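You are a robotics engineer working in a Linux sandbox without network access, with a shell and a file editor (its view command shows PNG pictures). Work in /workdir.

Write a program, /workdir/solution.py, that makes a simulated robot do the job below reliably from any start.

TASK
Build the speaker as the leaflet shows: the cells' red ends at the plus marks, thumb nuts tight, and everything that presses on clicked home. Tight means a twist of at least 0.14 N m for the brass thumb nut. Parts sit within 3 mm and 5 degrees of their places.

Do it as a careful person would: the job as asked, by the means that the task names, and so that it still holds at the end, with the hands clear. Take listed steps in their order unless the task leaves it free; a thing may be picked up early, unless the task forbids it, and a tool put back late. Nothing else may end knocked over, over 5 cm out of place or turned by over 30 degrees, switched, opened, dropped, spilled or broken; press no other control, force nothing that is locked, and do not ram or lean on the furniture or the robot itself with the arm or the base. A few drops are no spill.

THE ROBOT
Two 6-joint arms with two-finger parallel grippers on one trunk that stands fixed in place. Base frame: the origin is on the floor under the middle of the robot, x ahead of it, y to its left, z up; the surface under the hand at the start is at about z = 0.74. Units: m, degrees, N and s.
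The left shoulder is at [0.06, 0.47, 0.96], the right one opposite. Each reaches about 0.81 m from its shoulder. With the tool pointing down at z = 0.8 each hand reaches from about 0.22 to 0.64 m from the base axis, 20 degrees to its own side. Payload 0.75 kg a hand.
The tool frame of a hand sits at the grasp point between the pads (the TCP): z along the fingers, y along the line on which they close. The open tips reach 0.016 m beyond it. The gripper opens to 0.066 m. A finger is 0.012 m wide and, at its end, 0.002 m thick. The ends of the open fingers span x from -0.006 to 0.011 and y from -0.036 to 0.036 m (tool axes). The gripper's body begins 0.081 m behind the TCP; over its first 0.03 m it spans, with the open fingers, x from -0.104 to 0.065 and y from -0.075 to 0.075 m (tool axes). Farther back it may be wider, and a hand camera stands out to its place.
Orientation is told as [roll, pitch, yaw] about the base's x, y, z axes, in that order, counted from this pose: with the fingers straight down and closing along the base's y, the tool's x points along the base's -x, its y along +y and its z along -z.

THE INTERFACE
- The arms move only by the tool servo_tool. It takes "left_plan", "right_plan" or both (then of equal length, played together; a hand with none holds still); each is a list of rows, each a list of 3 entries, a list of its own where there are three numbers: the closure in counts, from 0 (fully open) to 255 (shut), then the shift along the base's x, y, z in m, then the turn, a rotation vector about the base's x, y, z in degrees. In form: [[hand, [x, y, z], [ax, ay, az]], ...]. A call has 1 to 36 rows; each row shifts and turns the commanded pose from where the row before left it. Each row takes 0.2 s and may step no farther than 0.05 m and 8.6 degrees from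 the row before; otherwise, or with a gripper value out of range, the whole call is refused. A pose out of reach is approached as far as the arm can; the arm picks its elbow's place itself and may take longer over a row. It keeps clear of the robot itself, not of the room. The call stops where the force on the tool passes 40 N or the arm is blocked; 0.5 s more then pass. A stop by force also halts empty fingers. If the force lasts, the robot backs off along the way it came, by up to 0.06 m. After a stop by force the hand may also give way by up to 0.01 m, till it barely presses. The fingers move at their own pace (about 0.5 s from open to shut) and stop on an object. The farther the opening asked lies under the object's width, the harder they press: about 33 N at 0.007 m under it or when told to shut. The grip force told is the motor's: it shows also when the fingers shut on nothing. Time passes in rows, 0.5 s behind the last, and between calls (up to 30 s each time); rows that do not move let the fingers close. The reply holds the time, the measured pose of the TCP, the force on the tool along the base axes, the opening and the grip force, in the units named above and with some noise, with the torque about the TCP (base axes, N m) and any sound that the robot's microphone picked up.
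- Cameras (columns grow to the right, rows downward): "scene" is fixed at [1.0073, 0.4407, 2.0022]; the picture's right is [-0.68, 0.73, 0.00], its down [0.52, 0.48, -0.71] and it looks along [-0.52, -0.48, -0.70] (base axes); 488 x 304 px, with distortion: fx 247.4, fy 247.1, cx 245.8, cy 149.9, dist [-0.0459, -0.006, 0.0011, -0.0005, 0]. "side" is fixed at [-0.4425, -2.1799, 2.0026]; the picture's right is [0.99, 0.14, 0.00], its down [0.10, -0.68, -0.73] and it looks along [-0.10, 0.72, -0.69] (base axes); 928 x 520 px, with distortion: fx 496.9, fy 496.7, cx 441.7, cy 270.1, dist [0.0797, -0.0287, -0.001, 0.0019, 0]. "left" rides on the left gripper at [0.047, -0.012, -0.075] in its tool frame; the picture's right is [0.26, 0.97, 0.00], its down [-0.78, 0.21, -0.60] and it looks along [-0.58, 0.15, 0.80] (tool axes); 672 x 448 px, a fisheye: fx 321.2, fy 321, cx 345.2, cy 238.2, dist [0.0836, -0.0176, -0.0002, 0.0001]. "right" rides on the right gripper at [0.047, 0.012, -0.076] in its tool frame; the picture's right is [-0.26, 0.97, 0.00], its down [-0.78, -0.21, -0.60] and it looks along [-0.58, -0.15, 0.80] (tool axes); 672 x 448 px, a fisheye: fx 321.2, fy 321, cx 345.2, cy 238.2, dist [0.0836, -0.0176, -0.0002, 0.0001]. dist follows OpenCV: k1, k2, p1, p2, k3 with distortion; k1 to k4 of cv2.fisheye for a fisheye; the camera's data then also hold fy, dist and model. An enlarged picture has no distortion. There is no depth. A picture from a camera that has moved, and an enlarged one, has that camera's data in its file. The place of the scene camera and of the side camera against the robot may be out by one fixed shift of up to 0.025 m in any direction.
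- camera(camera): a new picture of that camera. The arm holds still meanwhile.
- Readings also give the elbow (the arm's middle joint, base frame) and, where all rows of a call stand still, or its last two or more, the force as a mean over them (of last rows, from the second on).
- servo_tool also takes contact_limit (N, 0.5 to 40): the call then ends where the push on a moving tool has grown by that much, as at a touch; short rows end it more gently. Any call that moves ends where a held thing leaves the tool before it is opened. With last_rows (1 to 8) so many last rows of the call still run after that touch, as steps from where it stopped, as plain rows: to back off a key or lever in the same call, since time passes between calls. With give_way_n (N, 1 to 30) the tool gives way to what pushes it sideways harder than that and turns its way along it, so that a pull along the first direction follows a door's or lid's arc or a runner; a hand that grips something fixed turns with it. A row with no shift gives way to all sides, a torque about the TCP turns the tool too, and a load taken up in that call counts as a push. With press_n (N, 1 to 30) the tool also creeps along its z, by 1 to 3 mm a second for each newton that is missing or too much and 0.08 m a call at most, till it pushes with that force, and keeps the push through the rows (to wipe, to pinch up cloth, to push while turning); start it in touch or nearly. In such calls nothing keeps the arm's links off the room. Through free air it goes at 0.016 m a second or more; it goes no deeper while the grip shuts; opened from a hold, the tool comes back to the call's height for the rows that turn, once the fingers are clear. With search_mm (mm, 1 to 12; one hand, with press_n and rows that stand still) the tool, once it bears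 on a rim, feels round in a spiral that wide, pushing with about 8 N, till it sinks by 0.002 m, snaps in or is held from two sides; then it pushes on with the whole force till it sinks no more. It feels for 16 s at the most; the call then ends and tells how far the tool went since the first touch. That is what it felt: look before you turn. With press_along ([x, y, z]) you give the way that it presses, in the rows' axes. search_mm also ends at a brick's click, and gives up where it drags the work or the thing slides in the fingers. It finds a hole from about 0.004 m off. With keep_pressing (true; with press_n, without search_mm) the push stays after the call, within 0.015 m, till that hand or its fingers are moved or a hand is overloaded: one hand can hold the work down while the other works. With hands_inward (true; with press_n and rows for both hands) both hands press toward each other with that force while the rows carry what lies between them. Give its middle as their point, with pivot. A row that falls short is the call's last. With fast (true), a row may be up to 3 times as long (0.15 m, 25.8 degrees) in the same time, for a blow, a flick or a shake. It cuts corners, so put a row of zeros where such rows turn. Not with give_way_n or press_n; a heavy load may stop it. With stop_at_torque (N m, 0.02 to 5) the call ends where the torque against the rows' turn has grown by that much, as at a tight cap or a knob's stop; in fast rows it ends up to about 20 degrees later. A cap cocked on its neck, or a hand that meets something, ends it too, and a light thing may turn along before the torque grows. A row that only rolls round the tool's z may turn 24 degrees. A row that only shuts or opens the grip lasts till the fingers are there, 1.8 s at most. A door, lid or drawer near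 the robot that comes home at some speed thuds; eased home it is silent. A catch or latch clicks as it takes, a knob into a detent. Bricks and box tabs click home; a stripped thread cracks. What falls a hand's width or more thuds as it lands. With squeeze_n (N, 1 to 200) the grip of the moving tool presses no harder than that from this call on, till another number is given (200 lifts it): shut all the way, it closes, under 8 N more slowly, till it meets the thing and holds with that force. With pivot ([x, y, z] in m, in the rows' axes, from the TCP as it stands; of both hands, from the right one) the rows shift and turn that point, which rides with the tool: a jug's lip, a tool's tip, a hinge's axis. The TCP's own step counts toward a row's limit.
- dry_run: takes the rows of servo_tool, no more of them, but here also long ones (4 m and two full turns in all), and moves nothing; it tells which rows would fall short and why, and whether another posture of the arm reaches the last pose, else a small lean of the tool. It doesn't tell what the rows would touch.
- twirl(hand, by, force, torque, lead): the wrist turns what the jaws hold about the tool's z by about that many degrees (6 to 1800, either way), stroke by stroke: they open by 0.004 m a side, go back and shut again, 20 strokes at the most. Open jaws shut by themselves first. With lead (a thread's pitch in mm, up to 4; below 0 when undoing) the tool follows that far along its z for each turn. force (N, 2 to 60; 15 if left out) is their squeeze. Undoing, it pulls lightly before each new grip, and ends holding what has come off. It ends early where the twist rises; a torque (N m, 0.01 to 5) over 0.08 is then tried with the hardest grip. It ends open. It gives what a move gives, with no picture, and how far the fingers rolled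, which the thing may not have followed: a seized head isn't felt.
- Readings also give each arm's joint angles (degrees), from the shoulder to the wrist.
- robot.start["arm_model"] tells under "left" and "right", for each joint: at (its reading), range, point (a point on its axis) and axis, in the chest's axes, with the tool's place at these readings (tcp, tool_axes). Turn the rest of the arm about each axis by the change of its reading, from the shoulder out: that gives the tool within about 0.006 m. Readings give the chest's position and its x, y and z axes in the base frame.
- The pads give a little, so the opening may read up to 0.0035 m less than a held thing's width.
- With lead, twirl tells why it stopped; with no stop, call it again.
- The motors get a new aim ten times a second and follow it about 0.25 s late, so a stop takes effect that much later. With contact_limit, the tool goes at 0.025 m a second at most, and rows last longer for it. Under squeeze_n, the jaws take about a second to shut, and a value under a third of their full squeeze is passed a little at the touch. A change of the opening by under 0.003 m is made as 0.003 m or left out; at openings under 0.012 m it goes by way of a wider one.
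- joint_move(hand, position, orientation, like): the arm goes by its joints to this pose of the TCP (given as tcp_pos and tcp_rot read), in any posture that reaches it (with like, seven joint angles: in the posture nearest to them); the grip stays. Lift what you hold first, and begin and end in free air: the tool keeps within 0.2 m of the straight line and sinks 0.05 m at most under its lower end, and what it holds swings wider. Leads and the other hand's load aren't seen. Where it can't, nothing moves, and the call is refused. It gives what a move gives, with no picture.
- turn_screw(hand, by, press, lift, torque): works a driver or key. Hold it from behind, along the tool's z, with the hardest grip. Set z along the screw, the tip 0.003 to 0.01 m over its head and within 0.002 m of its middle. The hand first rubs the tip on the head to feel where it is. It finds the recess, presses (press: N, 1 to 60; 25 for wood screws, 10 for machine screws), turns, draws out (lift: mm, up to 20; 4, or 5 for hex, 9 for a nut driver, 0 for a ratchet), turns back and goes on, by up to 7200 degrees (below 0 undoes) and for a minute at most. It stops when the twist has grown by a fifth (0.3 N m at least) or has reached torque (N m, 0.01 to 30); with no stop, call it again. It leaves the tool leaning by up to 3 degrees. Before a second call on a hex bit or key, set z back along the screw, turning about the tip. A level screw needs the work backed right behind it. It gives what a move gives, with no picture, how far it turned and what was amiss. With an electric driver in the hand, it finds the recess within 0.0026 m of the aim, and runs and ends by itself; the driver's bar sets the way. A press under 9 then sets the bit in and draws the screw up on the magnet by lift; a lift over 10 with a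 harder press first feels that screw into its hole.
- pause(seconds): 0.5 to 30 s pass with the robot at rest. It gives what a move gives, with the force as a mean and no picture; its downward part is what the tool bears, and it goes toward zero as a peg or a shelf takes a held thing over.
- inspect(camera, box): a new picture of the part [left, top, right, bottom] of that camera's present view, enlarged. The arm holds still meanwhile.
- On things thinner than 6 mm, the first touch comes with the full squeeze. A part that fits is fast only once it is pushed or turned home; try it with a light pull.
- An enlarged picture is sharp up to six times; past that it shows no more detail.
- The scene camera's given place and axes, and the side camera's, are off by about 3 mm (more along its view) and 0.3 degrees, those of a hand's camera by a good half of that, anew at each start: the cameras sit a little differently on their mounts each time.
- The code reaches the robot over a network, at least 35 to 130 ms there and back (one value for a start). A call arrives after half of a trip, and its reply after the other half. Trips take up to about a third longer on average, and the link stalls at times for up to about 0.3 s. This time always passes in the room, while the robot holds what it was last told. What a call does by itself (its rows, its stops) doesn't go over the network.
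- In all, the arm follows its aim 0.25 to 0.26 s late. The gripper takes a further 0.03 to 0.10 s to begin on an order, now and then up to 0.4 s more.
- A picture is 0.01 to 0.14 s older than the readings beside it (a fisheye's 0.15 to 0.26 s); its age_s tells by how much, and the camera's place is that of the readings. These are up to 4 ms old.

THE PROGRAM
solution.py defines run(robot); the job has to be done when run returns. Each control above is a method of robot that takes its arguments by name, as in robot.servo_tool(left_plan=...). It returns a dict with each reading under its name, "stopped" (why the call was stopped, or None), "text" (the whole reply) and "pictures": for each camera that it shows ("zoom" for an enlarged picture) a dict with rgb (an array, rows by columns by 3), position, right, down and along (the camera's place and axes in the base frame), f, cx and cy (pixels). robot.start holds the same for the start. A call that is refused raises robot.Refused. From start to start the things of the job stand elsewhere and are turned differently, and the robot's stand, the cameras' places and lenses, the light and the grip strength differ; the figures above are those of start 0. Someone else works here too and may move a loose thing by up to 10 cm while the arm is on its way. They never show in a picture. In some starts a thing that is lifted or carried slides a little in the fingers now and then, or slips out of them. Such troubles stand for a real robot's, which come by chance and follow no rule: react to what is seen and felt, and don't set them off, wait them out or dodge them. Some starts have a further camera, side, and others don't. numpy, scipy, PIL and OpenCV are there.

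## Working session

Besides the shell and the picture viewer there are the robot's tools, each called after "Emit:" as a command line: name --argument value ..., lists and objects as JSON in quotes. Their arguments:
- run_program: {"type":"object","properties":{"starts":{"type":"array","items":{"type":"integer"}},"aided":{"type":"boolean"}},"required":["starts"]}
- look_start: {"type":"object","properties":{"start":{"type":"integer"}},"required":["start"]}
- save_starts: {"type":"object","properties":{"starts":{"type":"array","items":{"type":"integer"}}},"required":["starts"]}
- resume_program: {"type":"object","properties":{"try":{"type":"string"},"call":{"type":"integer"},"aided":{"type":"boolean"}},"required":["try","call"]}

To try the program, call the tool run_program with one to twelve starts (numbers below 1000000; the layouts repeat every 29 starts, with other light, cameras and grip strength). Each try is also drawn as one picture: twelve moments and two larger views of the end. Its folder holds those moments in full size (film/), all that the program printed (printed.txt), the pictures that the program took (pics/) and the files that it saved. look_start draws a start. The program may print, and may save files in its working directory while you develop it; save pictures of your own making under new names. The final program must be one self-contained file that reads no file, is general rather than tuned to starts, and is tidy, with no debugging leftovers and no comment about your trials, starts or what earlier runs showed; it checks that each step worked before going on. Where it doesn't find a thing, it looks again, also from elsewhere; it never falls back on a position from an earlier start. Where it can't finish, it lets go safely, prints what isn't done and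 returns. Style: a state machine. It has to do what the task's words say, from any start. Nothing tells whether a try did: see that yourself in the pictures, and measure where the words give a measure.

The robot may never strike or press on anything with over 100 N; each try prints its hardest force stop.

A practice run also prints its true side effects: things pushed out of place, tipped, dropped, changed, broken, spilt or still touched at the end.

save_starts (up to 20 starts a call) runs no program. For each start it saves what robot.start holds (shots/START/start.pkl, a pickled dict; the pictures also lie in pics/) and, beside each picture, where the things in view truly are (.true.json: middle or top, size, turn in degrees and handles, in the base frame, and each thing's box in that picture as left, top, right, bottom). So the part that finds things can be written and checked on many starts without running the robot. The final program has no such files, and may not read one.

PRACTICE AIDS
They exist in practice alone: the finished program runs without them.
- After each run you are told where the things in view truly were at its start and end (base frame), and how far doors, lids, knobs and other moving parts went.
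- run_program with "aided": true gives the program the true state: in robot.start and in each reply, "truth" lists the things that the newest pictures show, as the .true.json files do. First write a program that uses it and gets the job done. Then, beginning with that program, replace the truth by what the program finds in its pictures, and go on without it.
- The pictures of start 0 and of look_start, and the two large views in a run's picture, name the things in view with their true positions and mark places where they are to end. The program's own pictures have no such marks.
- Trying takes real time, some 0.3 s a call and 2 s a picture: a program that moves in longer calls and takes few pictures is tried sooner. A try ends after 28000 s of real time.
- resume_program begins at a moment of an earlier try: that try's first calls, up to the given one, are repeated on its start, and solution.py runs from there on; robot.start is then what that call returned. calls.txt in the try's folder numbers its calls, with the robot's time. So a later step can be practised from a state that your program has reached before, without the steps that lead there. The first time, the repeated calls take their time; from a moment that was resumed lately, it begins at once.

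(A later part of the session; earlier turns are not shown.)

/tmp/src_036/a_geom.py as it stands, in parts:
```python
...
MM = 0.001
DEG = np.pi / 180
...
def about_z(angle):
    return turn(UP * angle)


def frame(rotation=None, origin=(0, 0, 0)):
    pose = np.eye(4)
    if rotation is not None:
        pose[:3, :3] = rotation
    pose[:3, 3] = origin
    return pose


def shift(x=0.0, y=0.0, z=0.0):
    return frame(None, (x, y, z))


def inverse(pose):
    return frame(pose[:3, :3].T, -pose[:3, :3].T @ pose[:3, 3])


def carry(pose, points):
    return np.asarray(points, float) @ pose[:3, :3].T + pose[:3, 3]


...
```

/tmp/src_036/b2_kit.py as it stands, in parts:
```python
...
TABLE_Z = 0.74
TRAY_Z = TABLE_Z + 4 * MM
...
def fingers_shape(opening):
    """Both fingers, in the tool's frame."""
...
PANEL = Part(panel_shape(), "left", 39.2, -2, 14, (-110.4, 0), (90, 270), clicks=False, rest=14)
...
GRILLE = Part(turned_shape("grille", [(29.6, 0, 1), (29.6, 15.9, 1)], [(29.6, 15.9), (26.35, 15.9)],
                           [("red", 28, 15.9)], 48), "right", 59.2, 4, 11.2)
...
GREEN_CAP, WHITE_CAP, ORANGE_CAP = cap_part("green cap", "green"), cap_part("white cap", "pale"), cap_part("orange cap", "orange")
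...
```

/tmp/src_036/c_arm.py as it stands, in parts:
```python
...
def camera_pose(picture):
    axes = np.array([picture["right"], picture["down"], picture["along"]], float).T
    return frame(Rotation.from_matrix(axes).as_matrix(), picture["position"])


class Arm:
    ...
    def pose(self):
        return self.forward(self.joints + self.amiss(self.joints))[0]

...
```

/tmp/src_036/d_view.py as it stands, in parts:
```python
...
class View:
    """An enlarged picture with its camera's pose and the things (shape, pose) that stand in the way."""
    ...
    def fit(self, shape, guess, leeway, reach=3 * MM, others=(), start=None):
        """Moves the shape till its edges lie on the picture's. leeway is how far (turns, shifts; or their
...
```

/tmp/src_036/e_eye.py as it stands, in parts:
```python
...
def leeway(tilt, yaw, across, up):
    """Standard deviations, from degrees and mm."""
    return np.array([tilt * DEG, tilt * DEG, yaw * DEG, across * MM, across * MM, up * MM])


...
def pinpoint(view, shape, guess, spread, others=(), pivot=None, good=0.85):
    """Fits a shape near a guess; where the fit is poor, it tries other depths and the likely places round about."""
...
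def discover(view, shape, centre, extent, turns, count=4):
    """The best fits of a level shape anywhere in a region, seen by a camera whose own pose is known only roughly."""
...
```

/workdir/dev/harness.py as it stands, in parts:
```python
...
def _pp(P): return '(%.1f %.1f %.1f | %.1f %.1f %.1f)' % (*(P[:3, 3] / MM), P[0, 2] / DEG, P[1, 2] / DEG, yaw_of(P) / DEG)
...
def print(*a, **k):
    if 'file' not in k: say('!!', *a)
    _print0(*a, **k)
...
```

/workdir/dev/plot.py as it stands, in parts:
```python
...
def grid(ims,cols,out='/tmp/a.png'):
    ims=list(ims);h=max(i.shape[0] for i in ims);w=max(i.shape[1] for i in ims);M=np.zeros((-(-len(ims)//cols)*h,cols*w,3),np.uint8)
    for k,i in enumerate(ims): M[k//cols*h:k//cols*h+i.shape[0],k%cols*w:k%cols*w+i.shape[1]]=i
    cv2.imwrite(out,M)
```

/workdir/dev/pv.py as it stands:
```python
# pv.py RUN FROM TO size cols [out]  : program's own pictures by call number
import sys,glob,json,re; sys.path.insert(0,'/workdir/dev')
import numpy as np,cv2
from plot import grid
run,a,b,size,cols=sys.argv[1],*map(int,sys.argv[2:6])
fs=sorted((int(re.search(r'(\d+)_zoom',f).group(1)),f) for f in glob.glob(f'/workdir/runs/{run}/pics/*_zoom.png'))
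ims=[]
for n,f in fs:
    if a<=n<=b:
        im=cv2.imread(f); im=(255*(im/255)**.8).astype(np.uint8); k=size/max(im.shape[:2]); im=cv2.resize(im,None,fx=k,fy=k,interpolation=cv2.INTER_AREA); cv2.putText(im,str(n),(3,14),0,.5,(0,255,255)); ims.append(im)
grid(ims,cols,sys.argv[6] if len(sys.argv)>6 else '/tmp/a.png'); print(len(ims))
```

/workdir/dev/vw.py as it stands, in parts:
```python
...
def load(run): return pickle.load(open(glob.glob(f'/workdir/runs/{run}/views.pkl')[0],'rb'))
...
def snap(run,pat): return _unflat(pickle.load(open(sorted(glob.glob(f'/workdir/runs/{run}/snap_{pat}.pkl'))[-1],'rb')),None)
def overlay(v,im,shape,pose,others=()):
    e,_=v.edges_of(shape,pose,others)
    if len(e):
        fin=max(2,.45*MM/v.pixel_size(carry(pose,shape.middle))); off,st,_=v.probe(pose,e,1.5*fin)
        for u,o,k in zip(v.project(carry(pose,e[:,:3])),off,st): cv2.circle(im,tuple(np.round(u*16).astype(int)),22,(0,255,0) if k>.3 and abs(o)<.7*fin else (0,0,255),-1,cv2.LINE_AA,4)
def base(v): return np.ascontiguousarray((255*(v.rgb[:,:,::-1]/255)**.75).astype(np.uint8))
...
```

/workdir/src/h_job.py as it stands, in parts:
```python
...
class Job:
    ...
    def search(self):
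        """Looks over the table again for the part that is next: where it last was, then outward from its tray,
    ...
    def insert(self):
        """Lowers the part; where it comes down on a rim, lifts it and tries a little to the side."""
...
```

View /tmp/a.png

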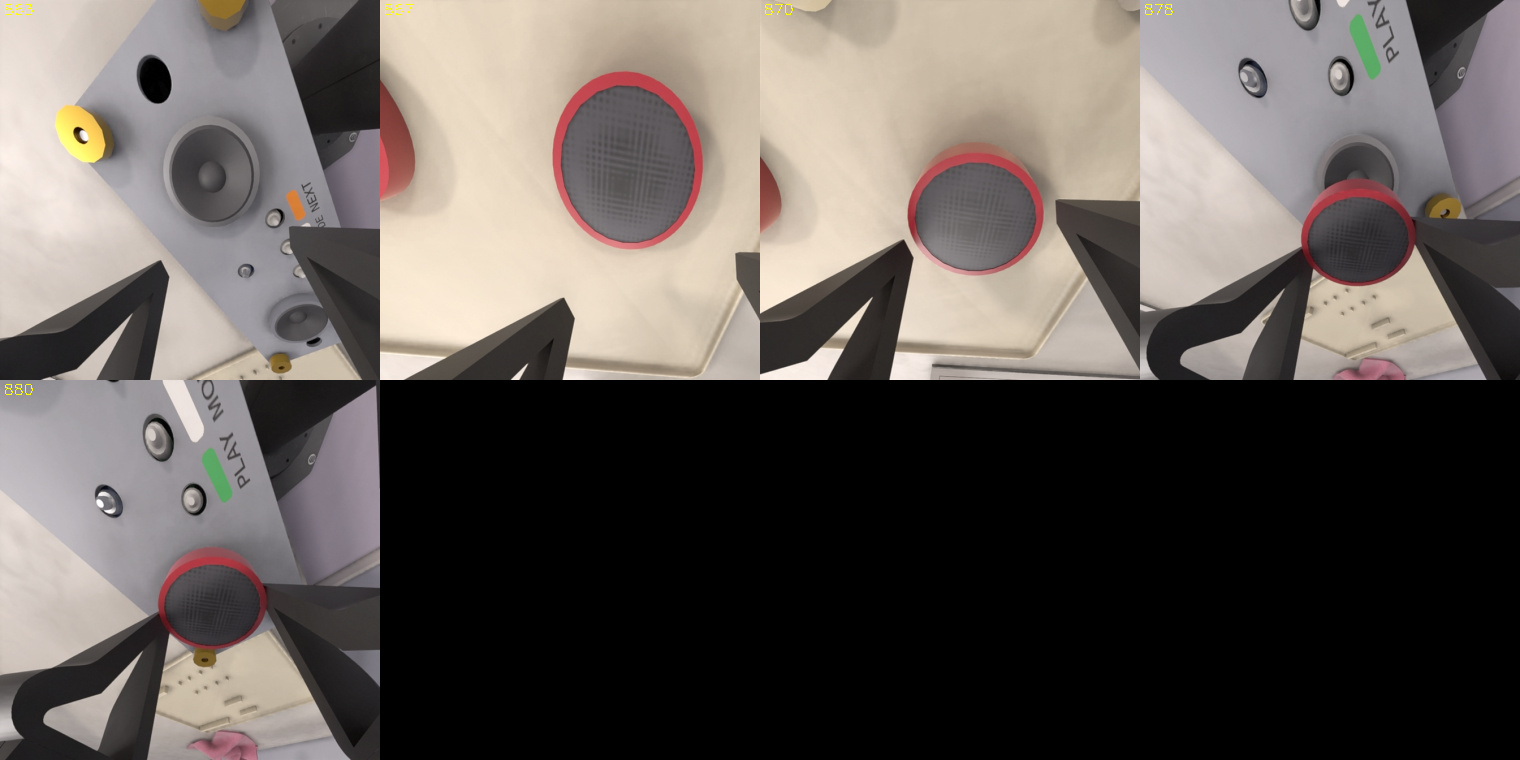

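View /tmp/b.png

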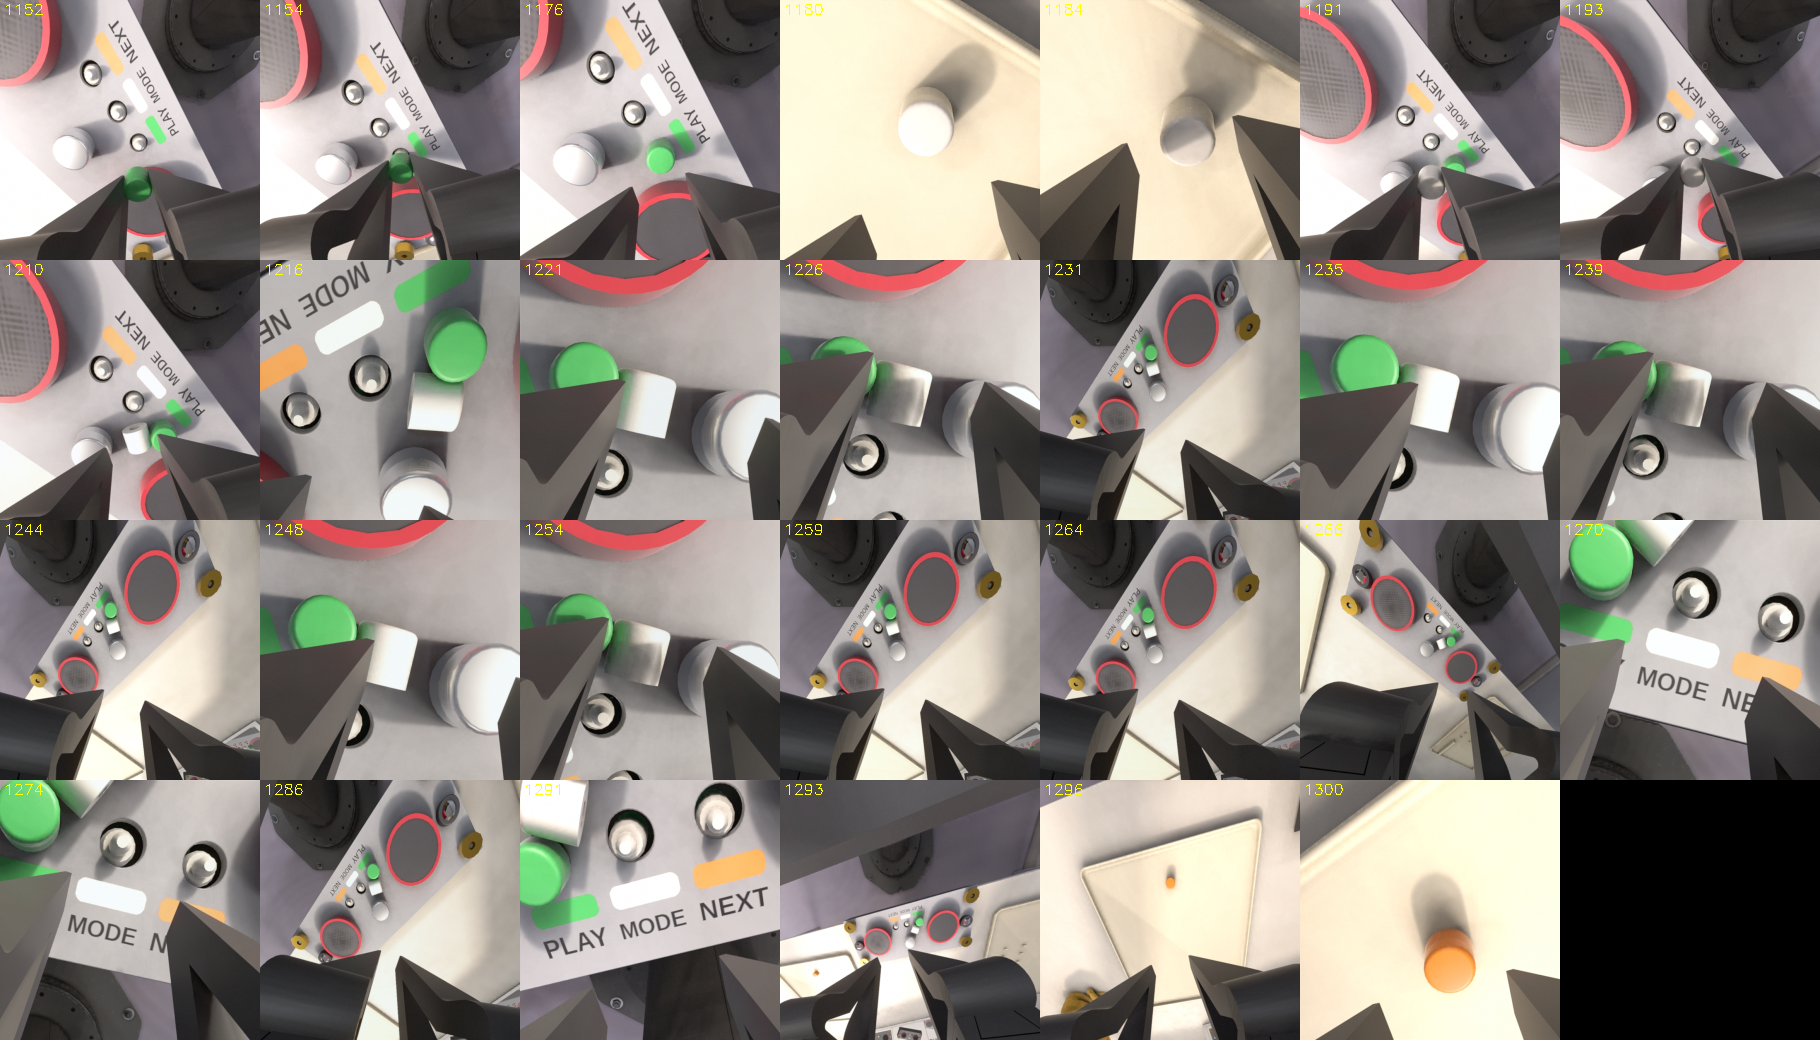

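```bash
cd /workdir; python3 - <<'EOF'
import glob,re
for run in ('036_start565','036_start660'):
    fs=sorted(int(re.search(r'(\d+)_zoom',f).group(1)) for f in glob.glob(f'runs/{run}/pics/*_zoom.png'))
    cs=[l.split() for l in open(f'runs/{run}/calls.txt')]
    ins=[int(c[0]) for c in cs if c[3]=='inspect']
    print(run,len(fs),len(ins),[(a,b) for a,b in zip(fs,ins) if (870<a<960 if '565' in run else 1150<a<1220)])
cs=[l.split() for l in open(f'runs/036_start660/calls.txt')]
print(' '.join(c[0]+':'+c[1]+c[3][0] for c in cs[1105:1160]))
EOF
python3 dev/pv.py 036_start565 881 945 420 4; python3 dev/pv.py 036_start660 1184 1210 760 2 /tmp/b.png
```

```text
036_start565 227 227 [(878, 818), (880, 820), (913, 852), (917, 856), (919, 858), (922, 861), (932, 871), (936, 875), (938, 877), (940, 879), (942, 881), (944, 883), (946, 885), (948, 887), (951, 889), (953, 891), (955, 893), (957, 895)]
036_start660 195 195 [(1152, 1090), (1154, 1092), (1176, 1113), (1180, 1117), (1184, 1121), (1191, 1128), (1193, 1130), (1210, 1147), (1216, 1153)]
1106:1530.3s 1107:1531.3s 1108:1532.4s 1109:1533.8s 1110:1535.5s 1111:1536.9s 1112:1538.7s 1113:1538.7i 1114:1540.6s 1115:1543.4s 1116:1545.1s 1117:1545.2i 1118:1546.7s 1119:1547.7s 1120:1548.7s 1121:1548.7i 1122:1549.9s 1123:1550.8s 1124:1552.2s 1125:1553.9s 1126:1556.7s 1127:1558.1s 1128:1558.1i 1129:1559.7s 1130:1559.7i 1131:1561.1s 1132:1562.1s 1133:1563.0s 1134:1564.0s 1135:1564.9s 1136:1565.9s 1137:1566.8s 1138:1568.0s 1139:1569.3s 1140:1570.7s 1141:1572.1s 1142:1573.4s 1143:1574.8s 1144:1577.3s 1145:1580.3s 1146:1582.2s 1147:1582.3i 1148:1588.2s 1149:1589.6s 1150:1591.0s 1151:1594.5s 1152:1595.9s 1153:1595.9i 1154:1612.8s 1155:1615.8s 1156:1617.4s 1157:1617.4i 1158:1618.8s 1159:1619.7s 1160:1620.7s
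10
4
```

View /tmp/a.png

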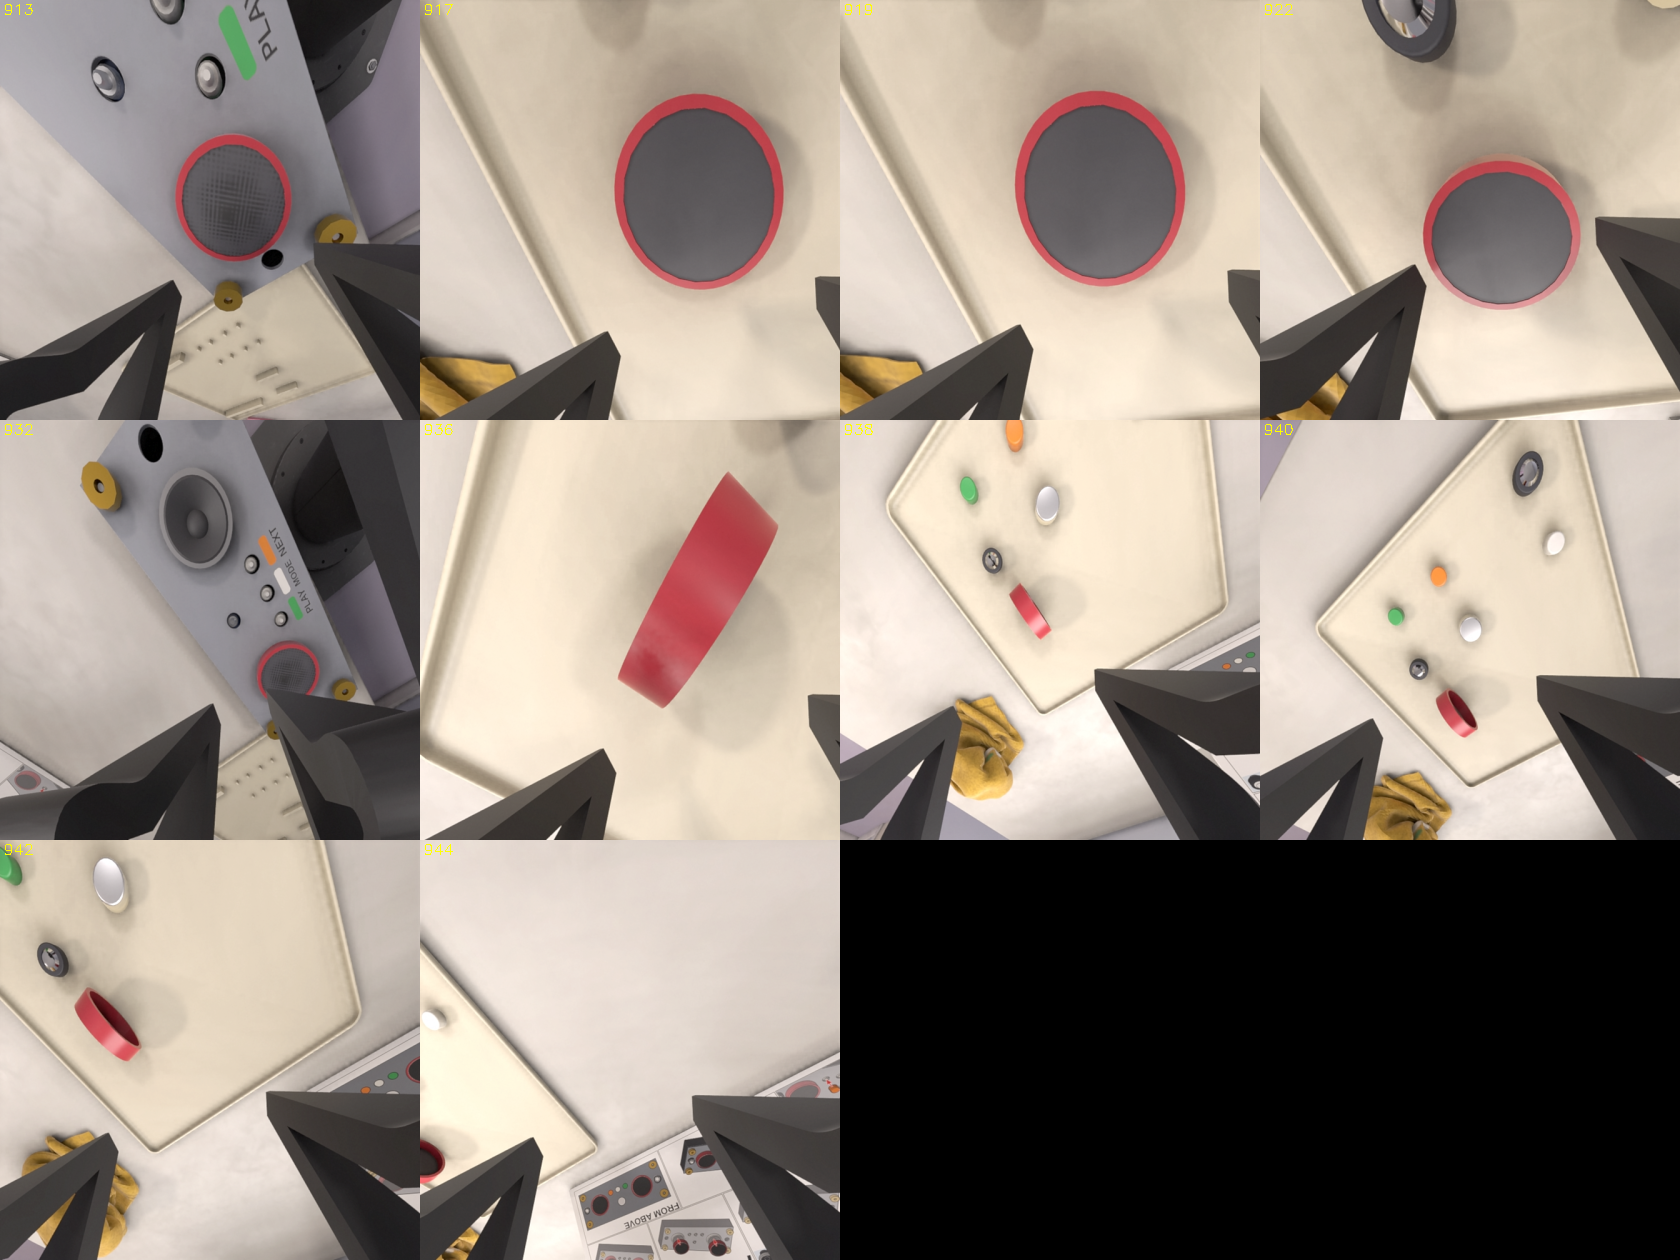

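View /tmp/b.png

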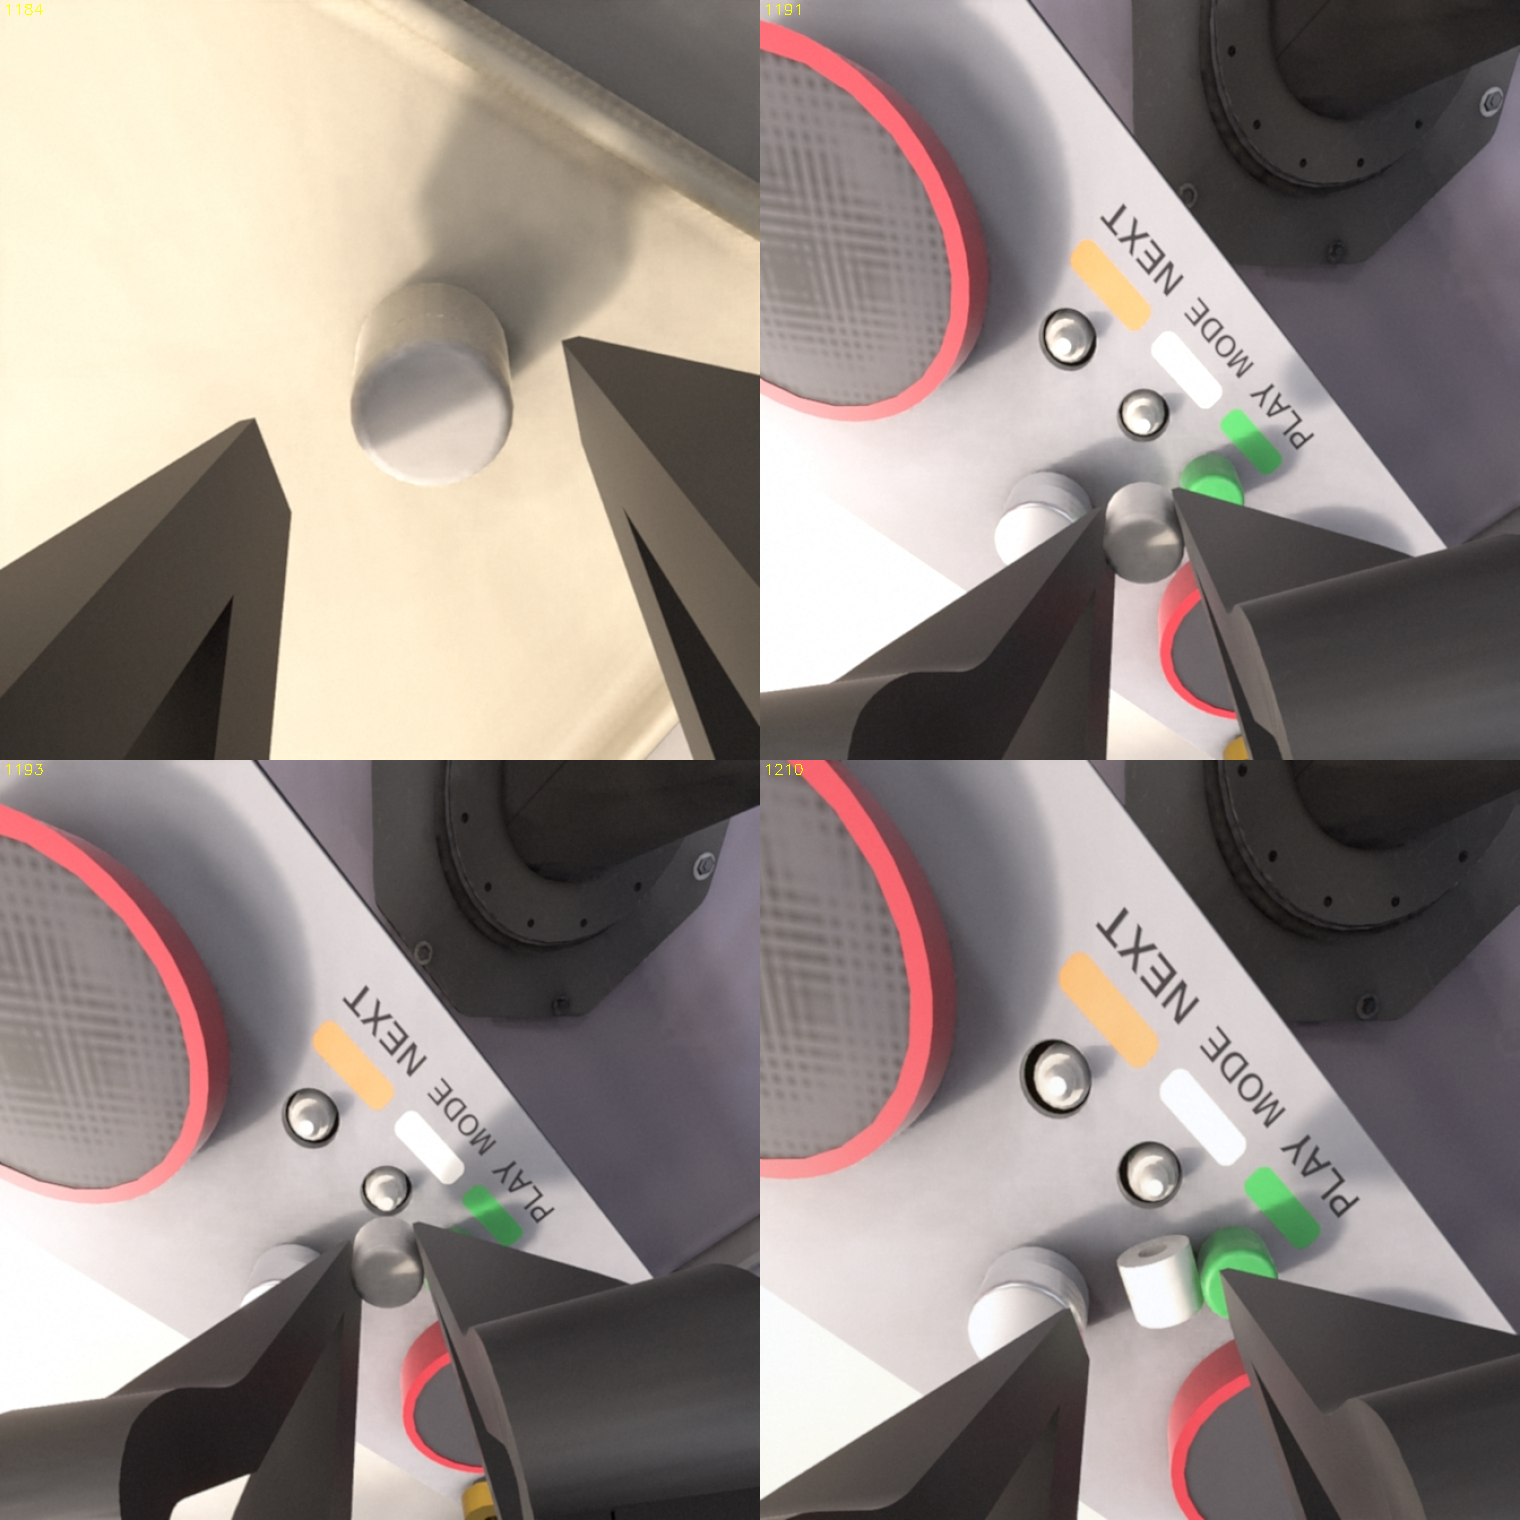

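```bash
cd /workdir; cat > /tmp/w1.py <<'EOF'
import sys,glob,re,json; sys.path.insert(0,'/workdir/dev')
from vw import *
print=_print0
def pic(run,n,kind='zoom'):
    p=json.load(open(f'/workdir/runs/{run}/pics/{n:03d}_{kind}.json')); p['rgb']=cv2.imread(f'/workdir/runs/{run}/pics/{n:03d}_{kind}.png')[:,:,::-1]; return p
j=snap('035_start37','*_place'); gm=j.eyes[j.right].given_mount
def fingers(p,opening,mount=None):
    cam=camera_pose(p); v=View(p,cam); sh=fingers_shape(opening); sh.blocks=[]
    tool=cam@inverse(gm if mount is None else mount)
    best=max((v.fit(sh,tool,leeway(.4,.4,3,3),2.5*MM,start=tool@shift(x*MM,y*MM,z*MM)) for x in range(-4,5,2) for y in (-3,-1,1,3) for z in range(-6,7,3)),key=lambda s:s.agreement)
    return v,best
def mount_of(run):
    ns=sorted(int(re.search(r'(\d+)_zoom',f).group(1)) for f in glob.glob(f'/workdir/runs/{run}/pics/*_zoom.png'))
    p=pic(run,ns[1]); v,b=fingers(p,.066); print('mount',ns[1],round(b.agreement,2),(inverse(camera_pose(p)@inverse(gm))@b.pose)[:3,3]/MM); return inverse(b.pose)@camera_pose(p)
if __name__=='__main__':
    run='036_start565'; m=mount_of(run); ims=[]
    for n,xy in ((867,(.476,-.329)),(870,(.476,-.329)),(917,(.471,-.449)),(919,(.471,-.449)),(922,(.471,-.449))):
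        p=pic(run,n); cam=camera_pose(p); tool=cam@inverse(m); v=View(p,cam,[(fingers_shape(.066),tool)])
        f=discover(v,GRILLE.shape,np.array([*xy,TRAY_Z]),(.06,.06),[0.])[0]
        f2=pinpoint(v,GRILLE.shape,f.pose,leeway(3,4,2,3))
        loc=inverse(tool)@f2.pose
        print(n,'%.2f'%f2.score,_pp(f2.pose),'tool',_pp(tool),'in tool top',carry(loc,(0,0,.0159))/MM,'axis',loc[:3,2])
        im=base(v); overlay(v,im,GRILLE.shape,f2.pose); ims.append(cv2.resize(im,(420,420)))
    grid(ims,5)
EOF
timeout 100 python3 /tmp/w1.py
cat > /tmp/w2.py <<'EOF'
import glob,re,collections,numpy as np
np.set_printoptions(precision=1,suppress=True,linewidth=220)
L=collections.defaultdict(list); P=collections.defaultdict(list); G=[]
for f in sorted(glob.glob('/workdir/runs/0[23][0-9]_start*/log.txt')):
    if int(f.split('/')[-2][:3])<28: continue
    blocks=open(f).read().split('STATE ')
    for k,b in enumerate(blocks[1:],1):
        m=re.match(r'(\w+) call (\d+) step -?\d+ (.*) (left|right) t',b)
        if not m: continue
        st,nm=m.group(1),m.group(3)
        if st=='insert' and ('cap' in nm or 'knob' in nm):
            lf=[float(x) for x in re.findall(r'left (-?[\d.]+) miss',b)]
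            nb=blocks[k+1] if k+1<len(blocks) else ''
            pr=[float(x) for x in re.findall(r'   left (-?[\d.]+)\n',nb)] if nb.startswith('press') else None
            L[nm].append((f.split('/')[-2],lf,pr,'snap' in b,'snap' in nb))
for nm,v in L.items():
    print(nm,len(v))
    print('  first-left',np.sort([x[1][-1] for x in v if x[1]]))
    print('  presses',collections.Counter(len(x[2]) for x in v if x[2] is not None),'snap in insert',sum(x[3] for x in v))
    for x in v:
        if len(x[1])>1 or not(x[3] or x[4]): print('   ',x)
EOF
timeout 60 python3 /tmp/w2.py
```

```text
mount 7 1.0 [ 2.08  2.97 -3.34]
867 0.99 (470.7 -327.0 748.0 | 2.0 -1.2 -0.0) tool (503.8 -320.0 815.1 | 4.2 3.4 59.8) in tool top [37.6   1.26 48.14] axis [-0.11  0.   -0.99]
870 0.99 (472.6 -330.0 747.1 | 1.9 -1.2 -0.0) tool (475.7 -329.4 783.5 | 3.8 3.1 61.7) in tool top [ 4.3  -0.84 20.22] axis [-0.11  0.   -0.99]
917 1.00 (467.2 -442.9 748.9 | 1.2 -1.6 -0.0) tool (499.2 -449.7 814.5 | -1.5 2.1 -109.5) in tool top [30.49  3.62 50.72] axis [ 0.    0.01 -1.  ]
919 1.00 (466.7 -442.7 748.6 | 1.4 -1.7 -0.0) tool (499.0 -445.7 812.7 | -1.5 2.1 -107.7) in tool top [30.57 -0.39 49.16] axis [ 0.    0.01 -1.  ]
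922 0.99 (467.6 -445.9 747.7 | 1.7 -1.8 -0.0) tool (472.3 -446.8 785.1 | -1.3 2.1 -114.3) in tool top [ 3.75 -0.56 21.56] axis [-0.01  0.   -1.  ]
volume knob 32
  first-left [-1.  -0.9 -0.7 -0.6 -0.2 -0.1  0.   0.2  0.2  0.2  0.4  0.7  0.8  0.9  0.9  0.9  0.9  1.1  1.1  1.1  1.2  1.3  1.3  1.3  1.3  1.3  1.4  1.5  1.7  4.5  4.7  8. ]
  presses Counter({4: 9, 2: 6, 3: 4, 6: 4, 5: 3, 1: 2, 0: 2}) snap in insert 2
    ('031_start14', [6.5, 0.9], [0.8, -0.4], False, True)
    ('031_start7', [7.3, 7.2, 7.3, 1.5], [1.4, 1.2, 1.0, 0.9, -0.9], False, True)
    ('034_start16', [5.4, -0.1], [-0.2, -0.5, -0.9, -1.8], False, True)
    ('034_start34', [1.1], [1.1, 1.0, 0.8, 0.7, 0.3, -1.5], False, False)
    ('034_start68', [10.7, 7.0, -0.2], [], True, False)
    ('035_start10', [7.1, 1.3], [1.3, 1.2, 0.4], False, True)
    ('035_start34', [6.8, 7.0, 6.8, 0.9], [1.0, 0.9, 0.6, 0.5, 0.3, -1.9], False, True)
    ('035_start37', [7.4, 7.2, 1.3], [1.3, 0.1], False, True)
    ('035_start44', [5.8, 5.3, 5.3, 5.2, 5.1, 4.7, 4.7], None, False, False)
    ('035_start44', [4.5, 4.5], [4.5, 2.8, -2.4, -5.9, -6.0, -6.1], False, False)
    ('035_start44', [8.1, 7.8, 8.1, 8.0, 8.0, 8.1, 8.0], None, False, False)
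    ('035_start62', [6.6, 6.5, 0.4], [-0.5], False, True)
green cap 27
  first-left [-2.7 -1.6 -1.3 -1.1 -1.1 -0.8 -0.8 -0.4 -0.3 -0.3 -0.3 -0.2 -0.2 -0.1 -0.1 -0.1  0.   0.1  0.2  0.2  0.3  0.4  0.4  1.1  1.4  2.3  2.5]
  presses Counter({4: 9, 3: 5, 2: 4, 0: 3, 5: 3, 1: 2, 6: 1}) snap in insert 3
    ('031_start14', [4.8, -1.1], [-1.2, -2.0], False, True)
    ('032_start40', [-0.3], [-0.3, -0.4, -0.7, -1.3, -3.4, -4.8], False, False)
    ('034_start68', [6.8, 1.1], [1.0, 1.0, 0.8, -0.5], False, True)
    ('035_start10', [6.1, 0.4], [0.3, 0.1, -0.1, -0.8], False, True)
    ('035_start37', [5.8, 5.9, -0.2], [-0.3, -1.2], False, True)
white cap 26
  first-left [-1.1 -0.5 -0.3 -0.2 -0.1  0.   0.   0.2  0.3  0.3  0.5  0.5  0.5  0.6  0.6  0.6  0.7  0.7  0.8  1.1  1.2  1.4  1.8  2.6  3.   3.7]
  presses Counter({3: 6, 4: 6, 2: 6, 6: 3, 0: 2, 1: 2, 5: 1}) snap in insert 2
    ('031_start1', [7.6, 1.8], [1.7, 1.7, 0.9], False, True)
    ('031_start12', [7.6, 7.6, 0.7], [], True, False)
    ('032_start40', [6.8, 7.1, 0.5], [-0.2], False, True)
    ('034_start37', [5.7, 5.9, -0.3], [-0.3, -1.4], False, True)
    ('034_start46', [0.5], [0.5, 0.4, 0.3, 0.5, 0.4, -0.5], False, False)
    ('035_start42', [6.8, 1.2], [1.2, 1.1, 1.0, 0.8, 0.5, -0.6], False, True)
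orange cap 26
  first-left [-0.9 -0.9 -0.8 -0.7 -0.6 -0.6 -0.5 -0.4 -0.2 -0.2 -0.1 -0.1 -0.1 -0.1  0.   0.3  0.3  0.3  0.3  0.6  0.8  1.6  2.   2.8  2.9  3. ]
  presses Counter({4: 9, 2: 6, 3: 5, 1: 3, 5: 2, 6: 1}) snap in insert 0
    ('031_start1', [5.1, -0.7], [-0.9, -1.0, -1.9], False, True)
    ('031_start3', [7.5, 7.6, 1.6], [1.3, 0.5], False, True)
    ('032_start50', [5.1, -0.1], [-0.4, -0.7, -1.5], False, True)
    ('034_start37', [6.9, 7.1, 0.8], [0.7, -0.4], False, True)
    ('034_start52', [6.3, 6.3, 0.3], [0.2, 0.1, -0.8], False, True)
    ('034_start6', [5.3, -0.9], [-0.9, -1.0, -1.0, -1.1, -1.2, -2.5], False, True)
    ('034_start68', [8.0, 2.0], [2.0, 1.7, 1.1], False, True)
    ('035_start10', [6.0, 0.3], [0.2, -0.8], False, True)
    ('035_start37', [6.4, 6.4, 0.3], [0.2, -0.8], False, True)
```

```bash
cd /workdir; cat > /tmp/w3.py <<'EOF'
import glob,re,collections,numpy as np
np.set_printoptions(precision=1,suppress=True,linewidth=250)
L=collections.defaultdict(lambda:([],[])); E=collections.defaultdict(list); M=collections.defaultdict(list); T=collections.defaultdict(list)
for f in sorted(glob.glob('/workdir/runs/0[23][0-9]_start*/log.txt')):
    if int(f.split('/')[-2][:3])<31: continue
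    blocks=open(f).read().split('STATE ')
    for k,b in enumerate(blocks[1:],1):
        m=re.match(r'(\w+) call (\d+) step -?\d+ (.*) (left|right) t',b)
        if not m: continue
        st,nm=m.group(1),m.group(3)
        if st=='insert':
            lf=[float(x) for x in re.findall(r'left (-?[\d.]+) miss',b)]
            ok=k+1<len(blocks) and blocks[k+1].startswith('press')
            if lf: L[nm][1].extend(lf[:-1] if ok else lf); L[nm][0].extend(lf[-1:] if ok else [])
        if st=='pick' and ' view ' in b:
            last=b[b.rindex(' view '):]
            es=[np.array(x.split(),float) for x in re.findall(r' e \[([^\]]*)\]',last)]
            hd=re.search(r'\| \S+ \S+ (\S+)\)',last)
            d=re.search(r' d\[([^\]]*)\]',last)
            if len(es)>=4 and d:
                a=np.radians(float(hd.group(1))); 
                es=np.array(es[:-1]); E[nm].append((f.split('/')[-2],m.group(2),np.round(np.degrees(a)),np.hypot(es[:,0],es[:,1]),es))
                M[nm].append(np.array(d.group(1).split(),float)[3:])
for nm,(a,b) in L.items(): print(nm,'in',len(a),np.percentile(a,[0,5,50,90,97,100]),'out',len(b),np.sort(b)[:8],np.median(b) if b else '')
for nm,v in E.items(): print(nm,len(v),'first',np.percentile([x[3][0] for x in v],[50,90,100]),'second',np.percentile([x[3][1] for x in v],[50,90,100]),'n',np.percentile([len(x[3]) for x in v],[50,90,100]),'moved xy',np.percentile(np.hypot(*np.array(M[nm])[:,:2].T),[50,90,100]))
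for x in sorted(E['grille'],key=lambda x:-x[3][:3].max())[:6]: print(x[:3],x[4].tolist())
EOF
timeout 60 python3 /tmp/w3.py; awk '$1>=805 && $1<=817 {printf "%s:%s%s ", $1,$2,substr($4,1,1)}' runs/036_start565/calls.txt
cat > /tmp/w4.py <<'EOF'
exec(open('/tmp/w1.py').read().split("if __name__")[0])
run='036_start660'; m=mount_of(run); ims=[]
shell=frame(about_z(-90*DEG),(.3185,-.008,TABLE_Z))
for n in (1152,1154,1184,1191,1193):
    p=pic(run,n); cam=camera_pose(p); tool=cam@inverse(m); op=.0137 if n!=1184 else .027
    v=View(p,cam,[(fingers_shape(op),tool)]); part=GREEN_CAP if n<1160 else WHITE_CAP; im=base(v)
    if n==1184:
        g=frame(None,carry(tool,(.003,0,.0164+.018))); s=pinpoint(v,part.shape,g,leeway(3,4,3,3)); print(n,'%.2f'%s.score,carry(inverse(tool),s.pose[:3,3])/MM,(inverse(tool)@s.pose)[:3,2]); overlay(v,im,part.shape,s.pose)
    else:
        lean=np.arccos(-tool[2,2]); 
        d=discover(v,PANEL.shape,shell[:3,3]+(0,0,.046),(.03,.03),np.arange(-96,-83,2)*DEG)[0]; d=pinpoint(v,PANEL.shape,d.pose,leeway(1,1,2,3))
        up=d.pose[:3,2]; g=frame(d.pose[:3,:3],carry(tool,(.003,0,.011))-up*.0095)
        s=pinpoint(v,part.shape,g,np.array([1.0*DEG,3*DEG,.7*DEG,2*MM,.4*MM,1.5*MM]),pivot=tool@shift(z=.012))
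        print(n,'lean %.0f'%(lean/DEG),'panel %.2f'%d.score,_pp(d.pose),'cap s%.2f a%.2f t%.2f'%(s.score,s.agreement,s.tone),carry(inverse(tool),s.pose[:3,3])/MM,'on panel',carry(inverse(d.pose),s.pose[:3,3])/MM,(inverse(d.pose)@s.pose)[:3,2])
        overlay(v,im,part.shape,s.pose); overlay(v,im,PANEL.shape,d.pose)
    ims.append(im)
grid(ims[2:],3)
EOF
timeout 100 python3 /tmp/w4.py
```

```text
cell in 81 [-2.1  0.1  5.1  6.8  7.4 10.3] out 3 [11.3 11.9 13.9] 11.9
amplifier board in 37 [-0.5 -0.4  0.2  0.7  1.5  5.1] out 2 [8.2 8.3] 8.25
front panel in 41 [-2.  -1.1  1.6  4.3  5.6 10.9] out 59 [12.3 12.7 12.7 12.8 12.8 12.9 12.9 13. ] 14.9
driver in 63 [-1.5 -0.9 -0.1  0.5  1.4  2.2] out 0 [] 
grille in 64 [-0.3  1.2  2.   6.5  8.5  8.7] out 105 [8.8 8.9 8.9 8.9 9.  9.1 9.1 9.1] 10.2
tweeter in 60 [-0.2  0.2  1.1  1.6  5.1  5.6] out 41 [5.9 6.2 6.2 6.3 6.3 6.3 6.3 6.4] 8.2
volume knob in 30 [-1.  -0.8  0.9  1.4  2.1  4.5] out 30 [4.5 4.7 4.7 5.1 5.2 5.3 5.3 5.4] 7.0
green cap in 27 [-2.7 -1.5 -0.1  1.2  2.3  2.5] out 5 [4.8 5.8 5.9 6.1 6.8] 5.9
white cap in 26 [-1.1 -0.5  0.6  2.2  3.2  3.7] out 8 [5.7 5.9 6.8 6.8 7.1 7.6 7.6 7.6] 6.949999999999999
orange cap in 26 [-0.9 -0.9 -0.1  2.4  2.9  3. ] out 13 [5.1 5.1 5.3 6.  6.3 6.3 6.4 6.4] 6.4
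thumb nut in 101 [-4.1  4.3  5.4  5.9  6.1  6.2] out 78 [7.6 7.6 7.7 8.1 8.2 8.4 8.5 8.5] 9.45
cell 85 first [1.1 2.2 4.7] second [1.2 2.5 3.4] n [3. 5. 6.] moved xy [0.4 1.1 2. ]
amplifier board 36 first [1.3 2.1 2.4] second [0.9 2.8 4. ] n [6. 8. 8.] moved xy [0.3 1.1 1.5]
front panel 30 first [1.2 2.4 3.6] second [1.5 2.1 3.5] n [ 4.  5. 11.] moved xy [0.6 1.  1.6]
thumb nut 156 first [1.1 2.3 3.7] second [1.1 2.1 3.5] n [4. 5. 7.] moved xy [0.3 0.8 2.5]
driver 55 first [1.3 2.4 3.1] second [1.1 2.  3.9] n [ 4.  5. 10.] moved xy [0.5 1.2 2.2]
grille 49 first [1.1 2.3 3.2] second [1.  1.9 3.4] n [4.  5.2 6. ] moved xy [0.6 1.1 1.5]
tweeter 38 first [1.3 2.2 3. ] second [1.1 2.1 3.3] n [3. 4. 6.] moved xy [0.4 0.7 1.2]
volume knob 31 first [0.8 2.2 2.6] second [0.9 1.9 2.5] n [4. 5. 8.] moved xy [0.3 1.5 3. ]
orange cap 12 first [1.2 2.1 3.1] second [1.1 1.7 3.7] n [4. 4. 5.] moved xy [0.3 0.5 0.8]
white cap 11 first [0.8 1.7 2.4] second [1.6 1.9 2. ] n [3. 4. 6.] moved xy [0.5 0.6 0.8]
green cap 18 first [1.1 1.7 2.1] second [1.2 1.7 2.3] n [3.  4.3 5. ] moved xy [0.4 1.3 2.8]
('032_start47', '847', np.float64(56.0)) [[-0.7, -0.5, 4.7], [-3.2, -1.1, -2.4], [-0.8, 1.0, -0.4], [1.6, 1.1, 0.1], [1.1, 0.2, -0.1]]
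('034_start59', '674', np.float64(51.0)) [[3.0, 1.0, 5.4], [-0.6, 0.1, -0.5], [-3.1, -0.4, -2.7], [0.8, 0.0, -0.5]]
('032_start32', '913', np.float64(113.0)) [[1.1, -0.1, 1.6], [-0.9, -0.4, -1.3], [-2.7, -1.6, -1.4], [0.2, -0.3, -0.1]]
('032_start29', '815', np.float64(-2.0)) [[2.8, 0.7, 5.3], [-1.9, -0.0, -1.8], [-1.1, 0.2, -0.3], [0.7, -0.3, 0.6]]
('035_start62', '614', np.float64(30.0)) [[1.6, 1.3, 5.5], [-0.7, -0.6, -0.7], [-2.4, -1.6, -1.9], [-0.4, -0.9, -0.6], [0.7, -0.1, -0.4]]
('034_start37', '770', np.float64(-10.0)) [[0.2, -0.2, 2.6], [-2.8, -0.6, -1.4], [0.8, 1.9, -0.1], [0.9, 0.3, 0.5]]
805:1223.7s 806:1225.3s 807:1225.4i 808:1226.9s 809:1227.9s 810:1228.0i 811:1229.1s 812:1230.2s 813:1231.2s 814:1232.6s 815:1234.5s 816:1238.4s 817:1239.8s mount 7 1.0 [-3.22  0.6   1.38]
1152 lean 5 panel 0.69 (327.7 -5.3 782.6 | -4.0 1.9 -89.4) cap s0.85 a0.85 t1.00 [ 2.36 -0.08 20.6 ] on panel [-31.79 -14.36  39.99] [-0.03  0.01  1.  ]
1154 lean 5 panel 0.66 (325.5 -4.1 782.8 | -3.5 3.0 -88.9) cap s0.81 a0.81 t1.00 [ 2.25 -0.13 20.9 ] on panel [-23.4  -20.81  16.14] [ 0. -0.  1.]
1184 0.87 [ 2.38  1.19 33.99] [-0.01 -0.02 -1.  ]
1191 lean 4 panel 0.70 (327.8 -7.3 781.4 | -3.7 2.2 -89.0) cap s0.45 a0.90 t0.20 [ 2.02 -0.18 21.44] on panel [ -8.2  -13.32  38.96] [-0.03  0.01  1.  ]
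1193 lean 4 panel 0.81 (326.0 -5.0 781.8 | -3.4 2.5 -88.8) cap s0.73 a0.81 t0.60 [ 2.17 -0.15 21.32] on panel [ -4.26 -15.83  21.46] [-0.01  0.    1.  ]
```

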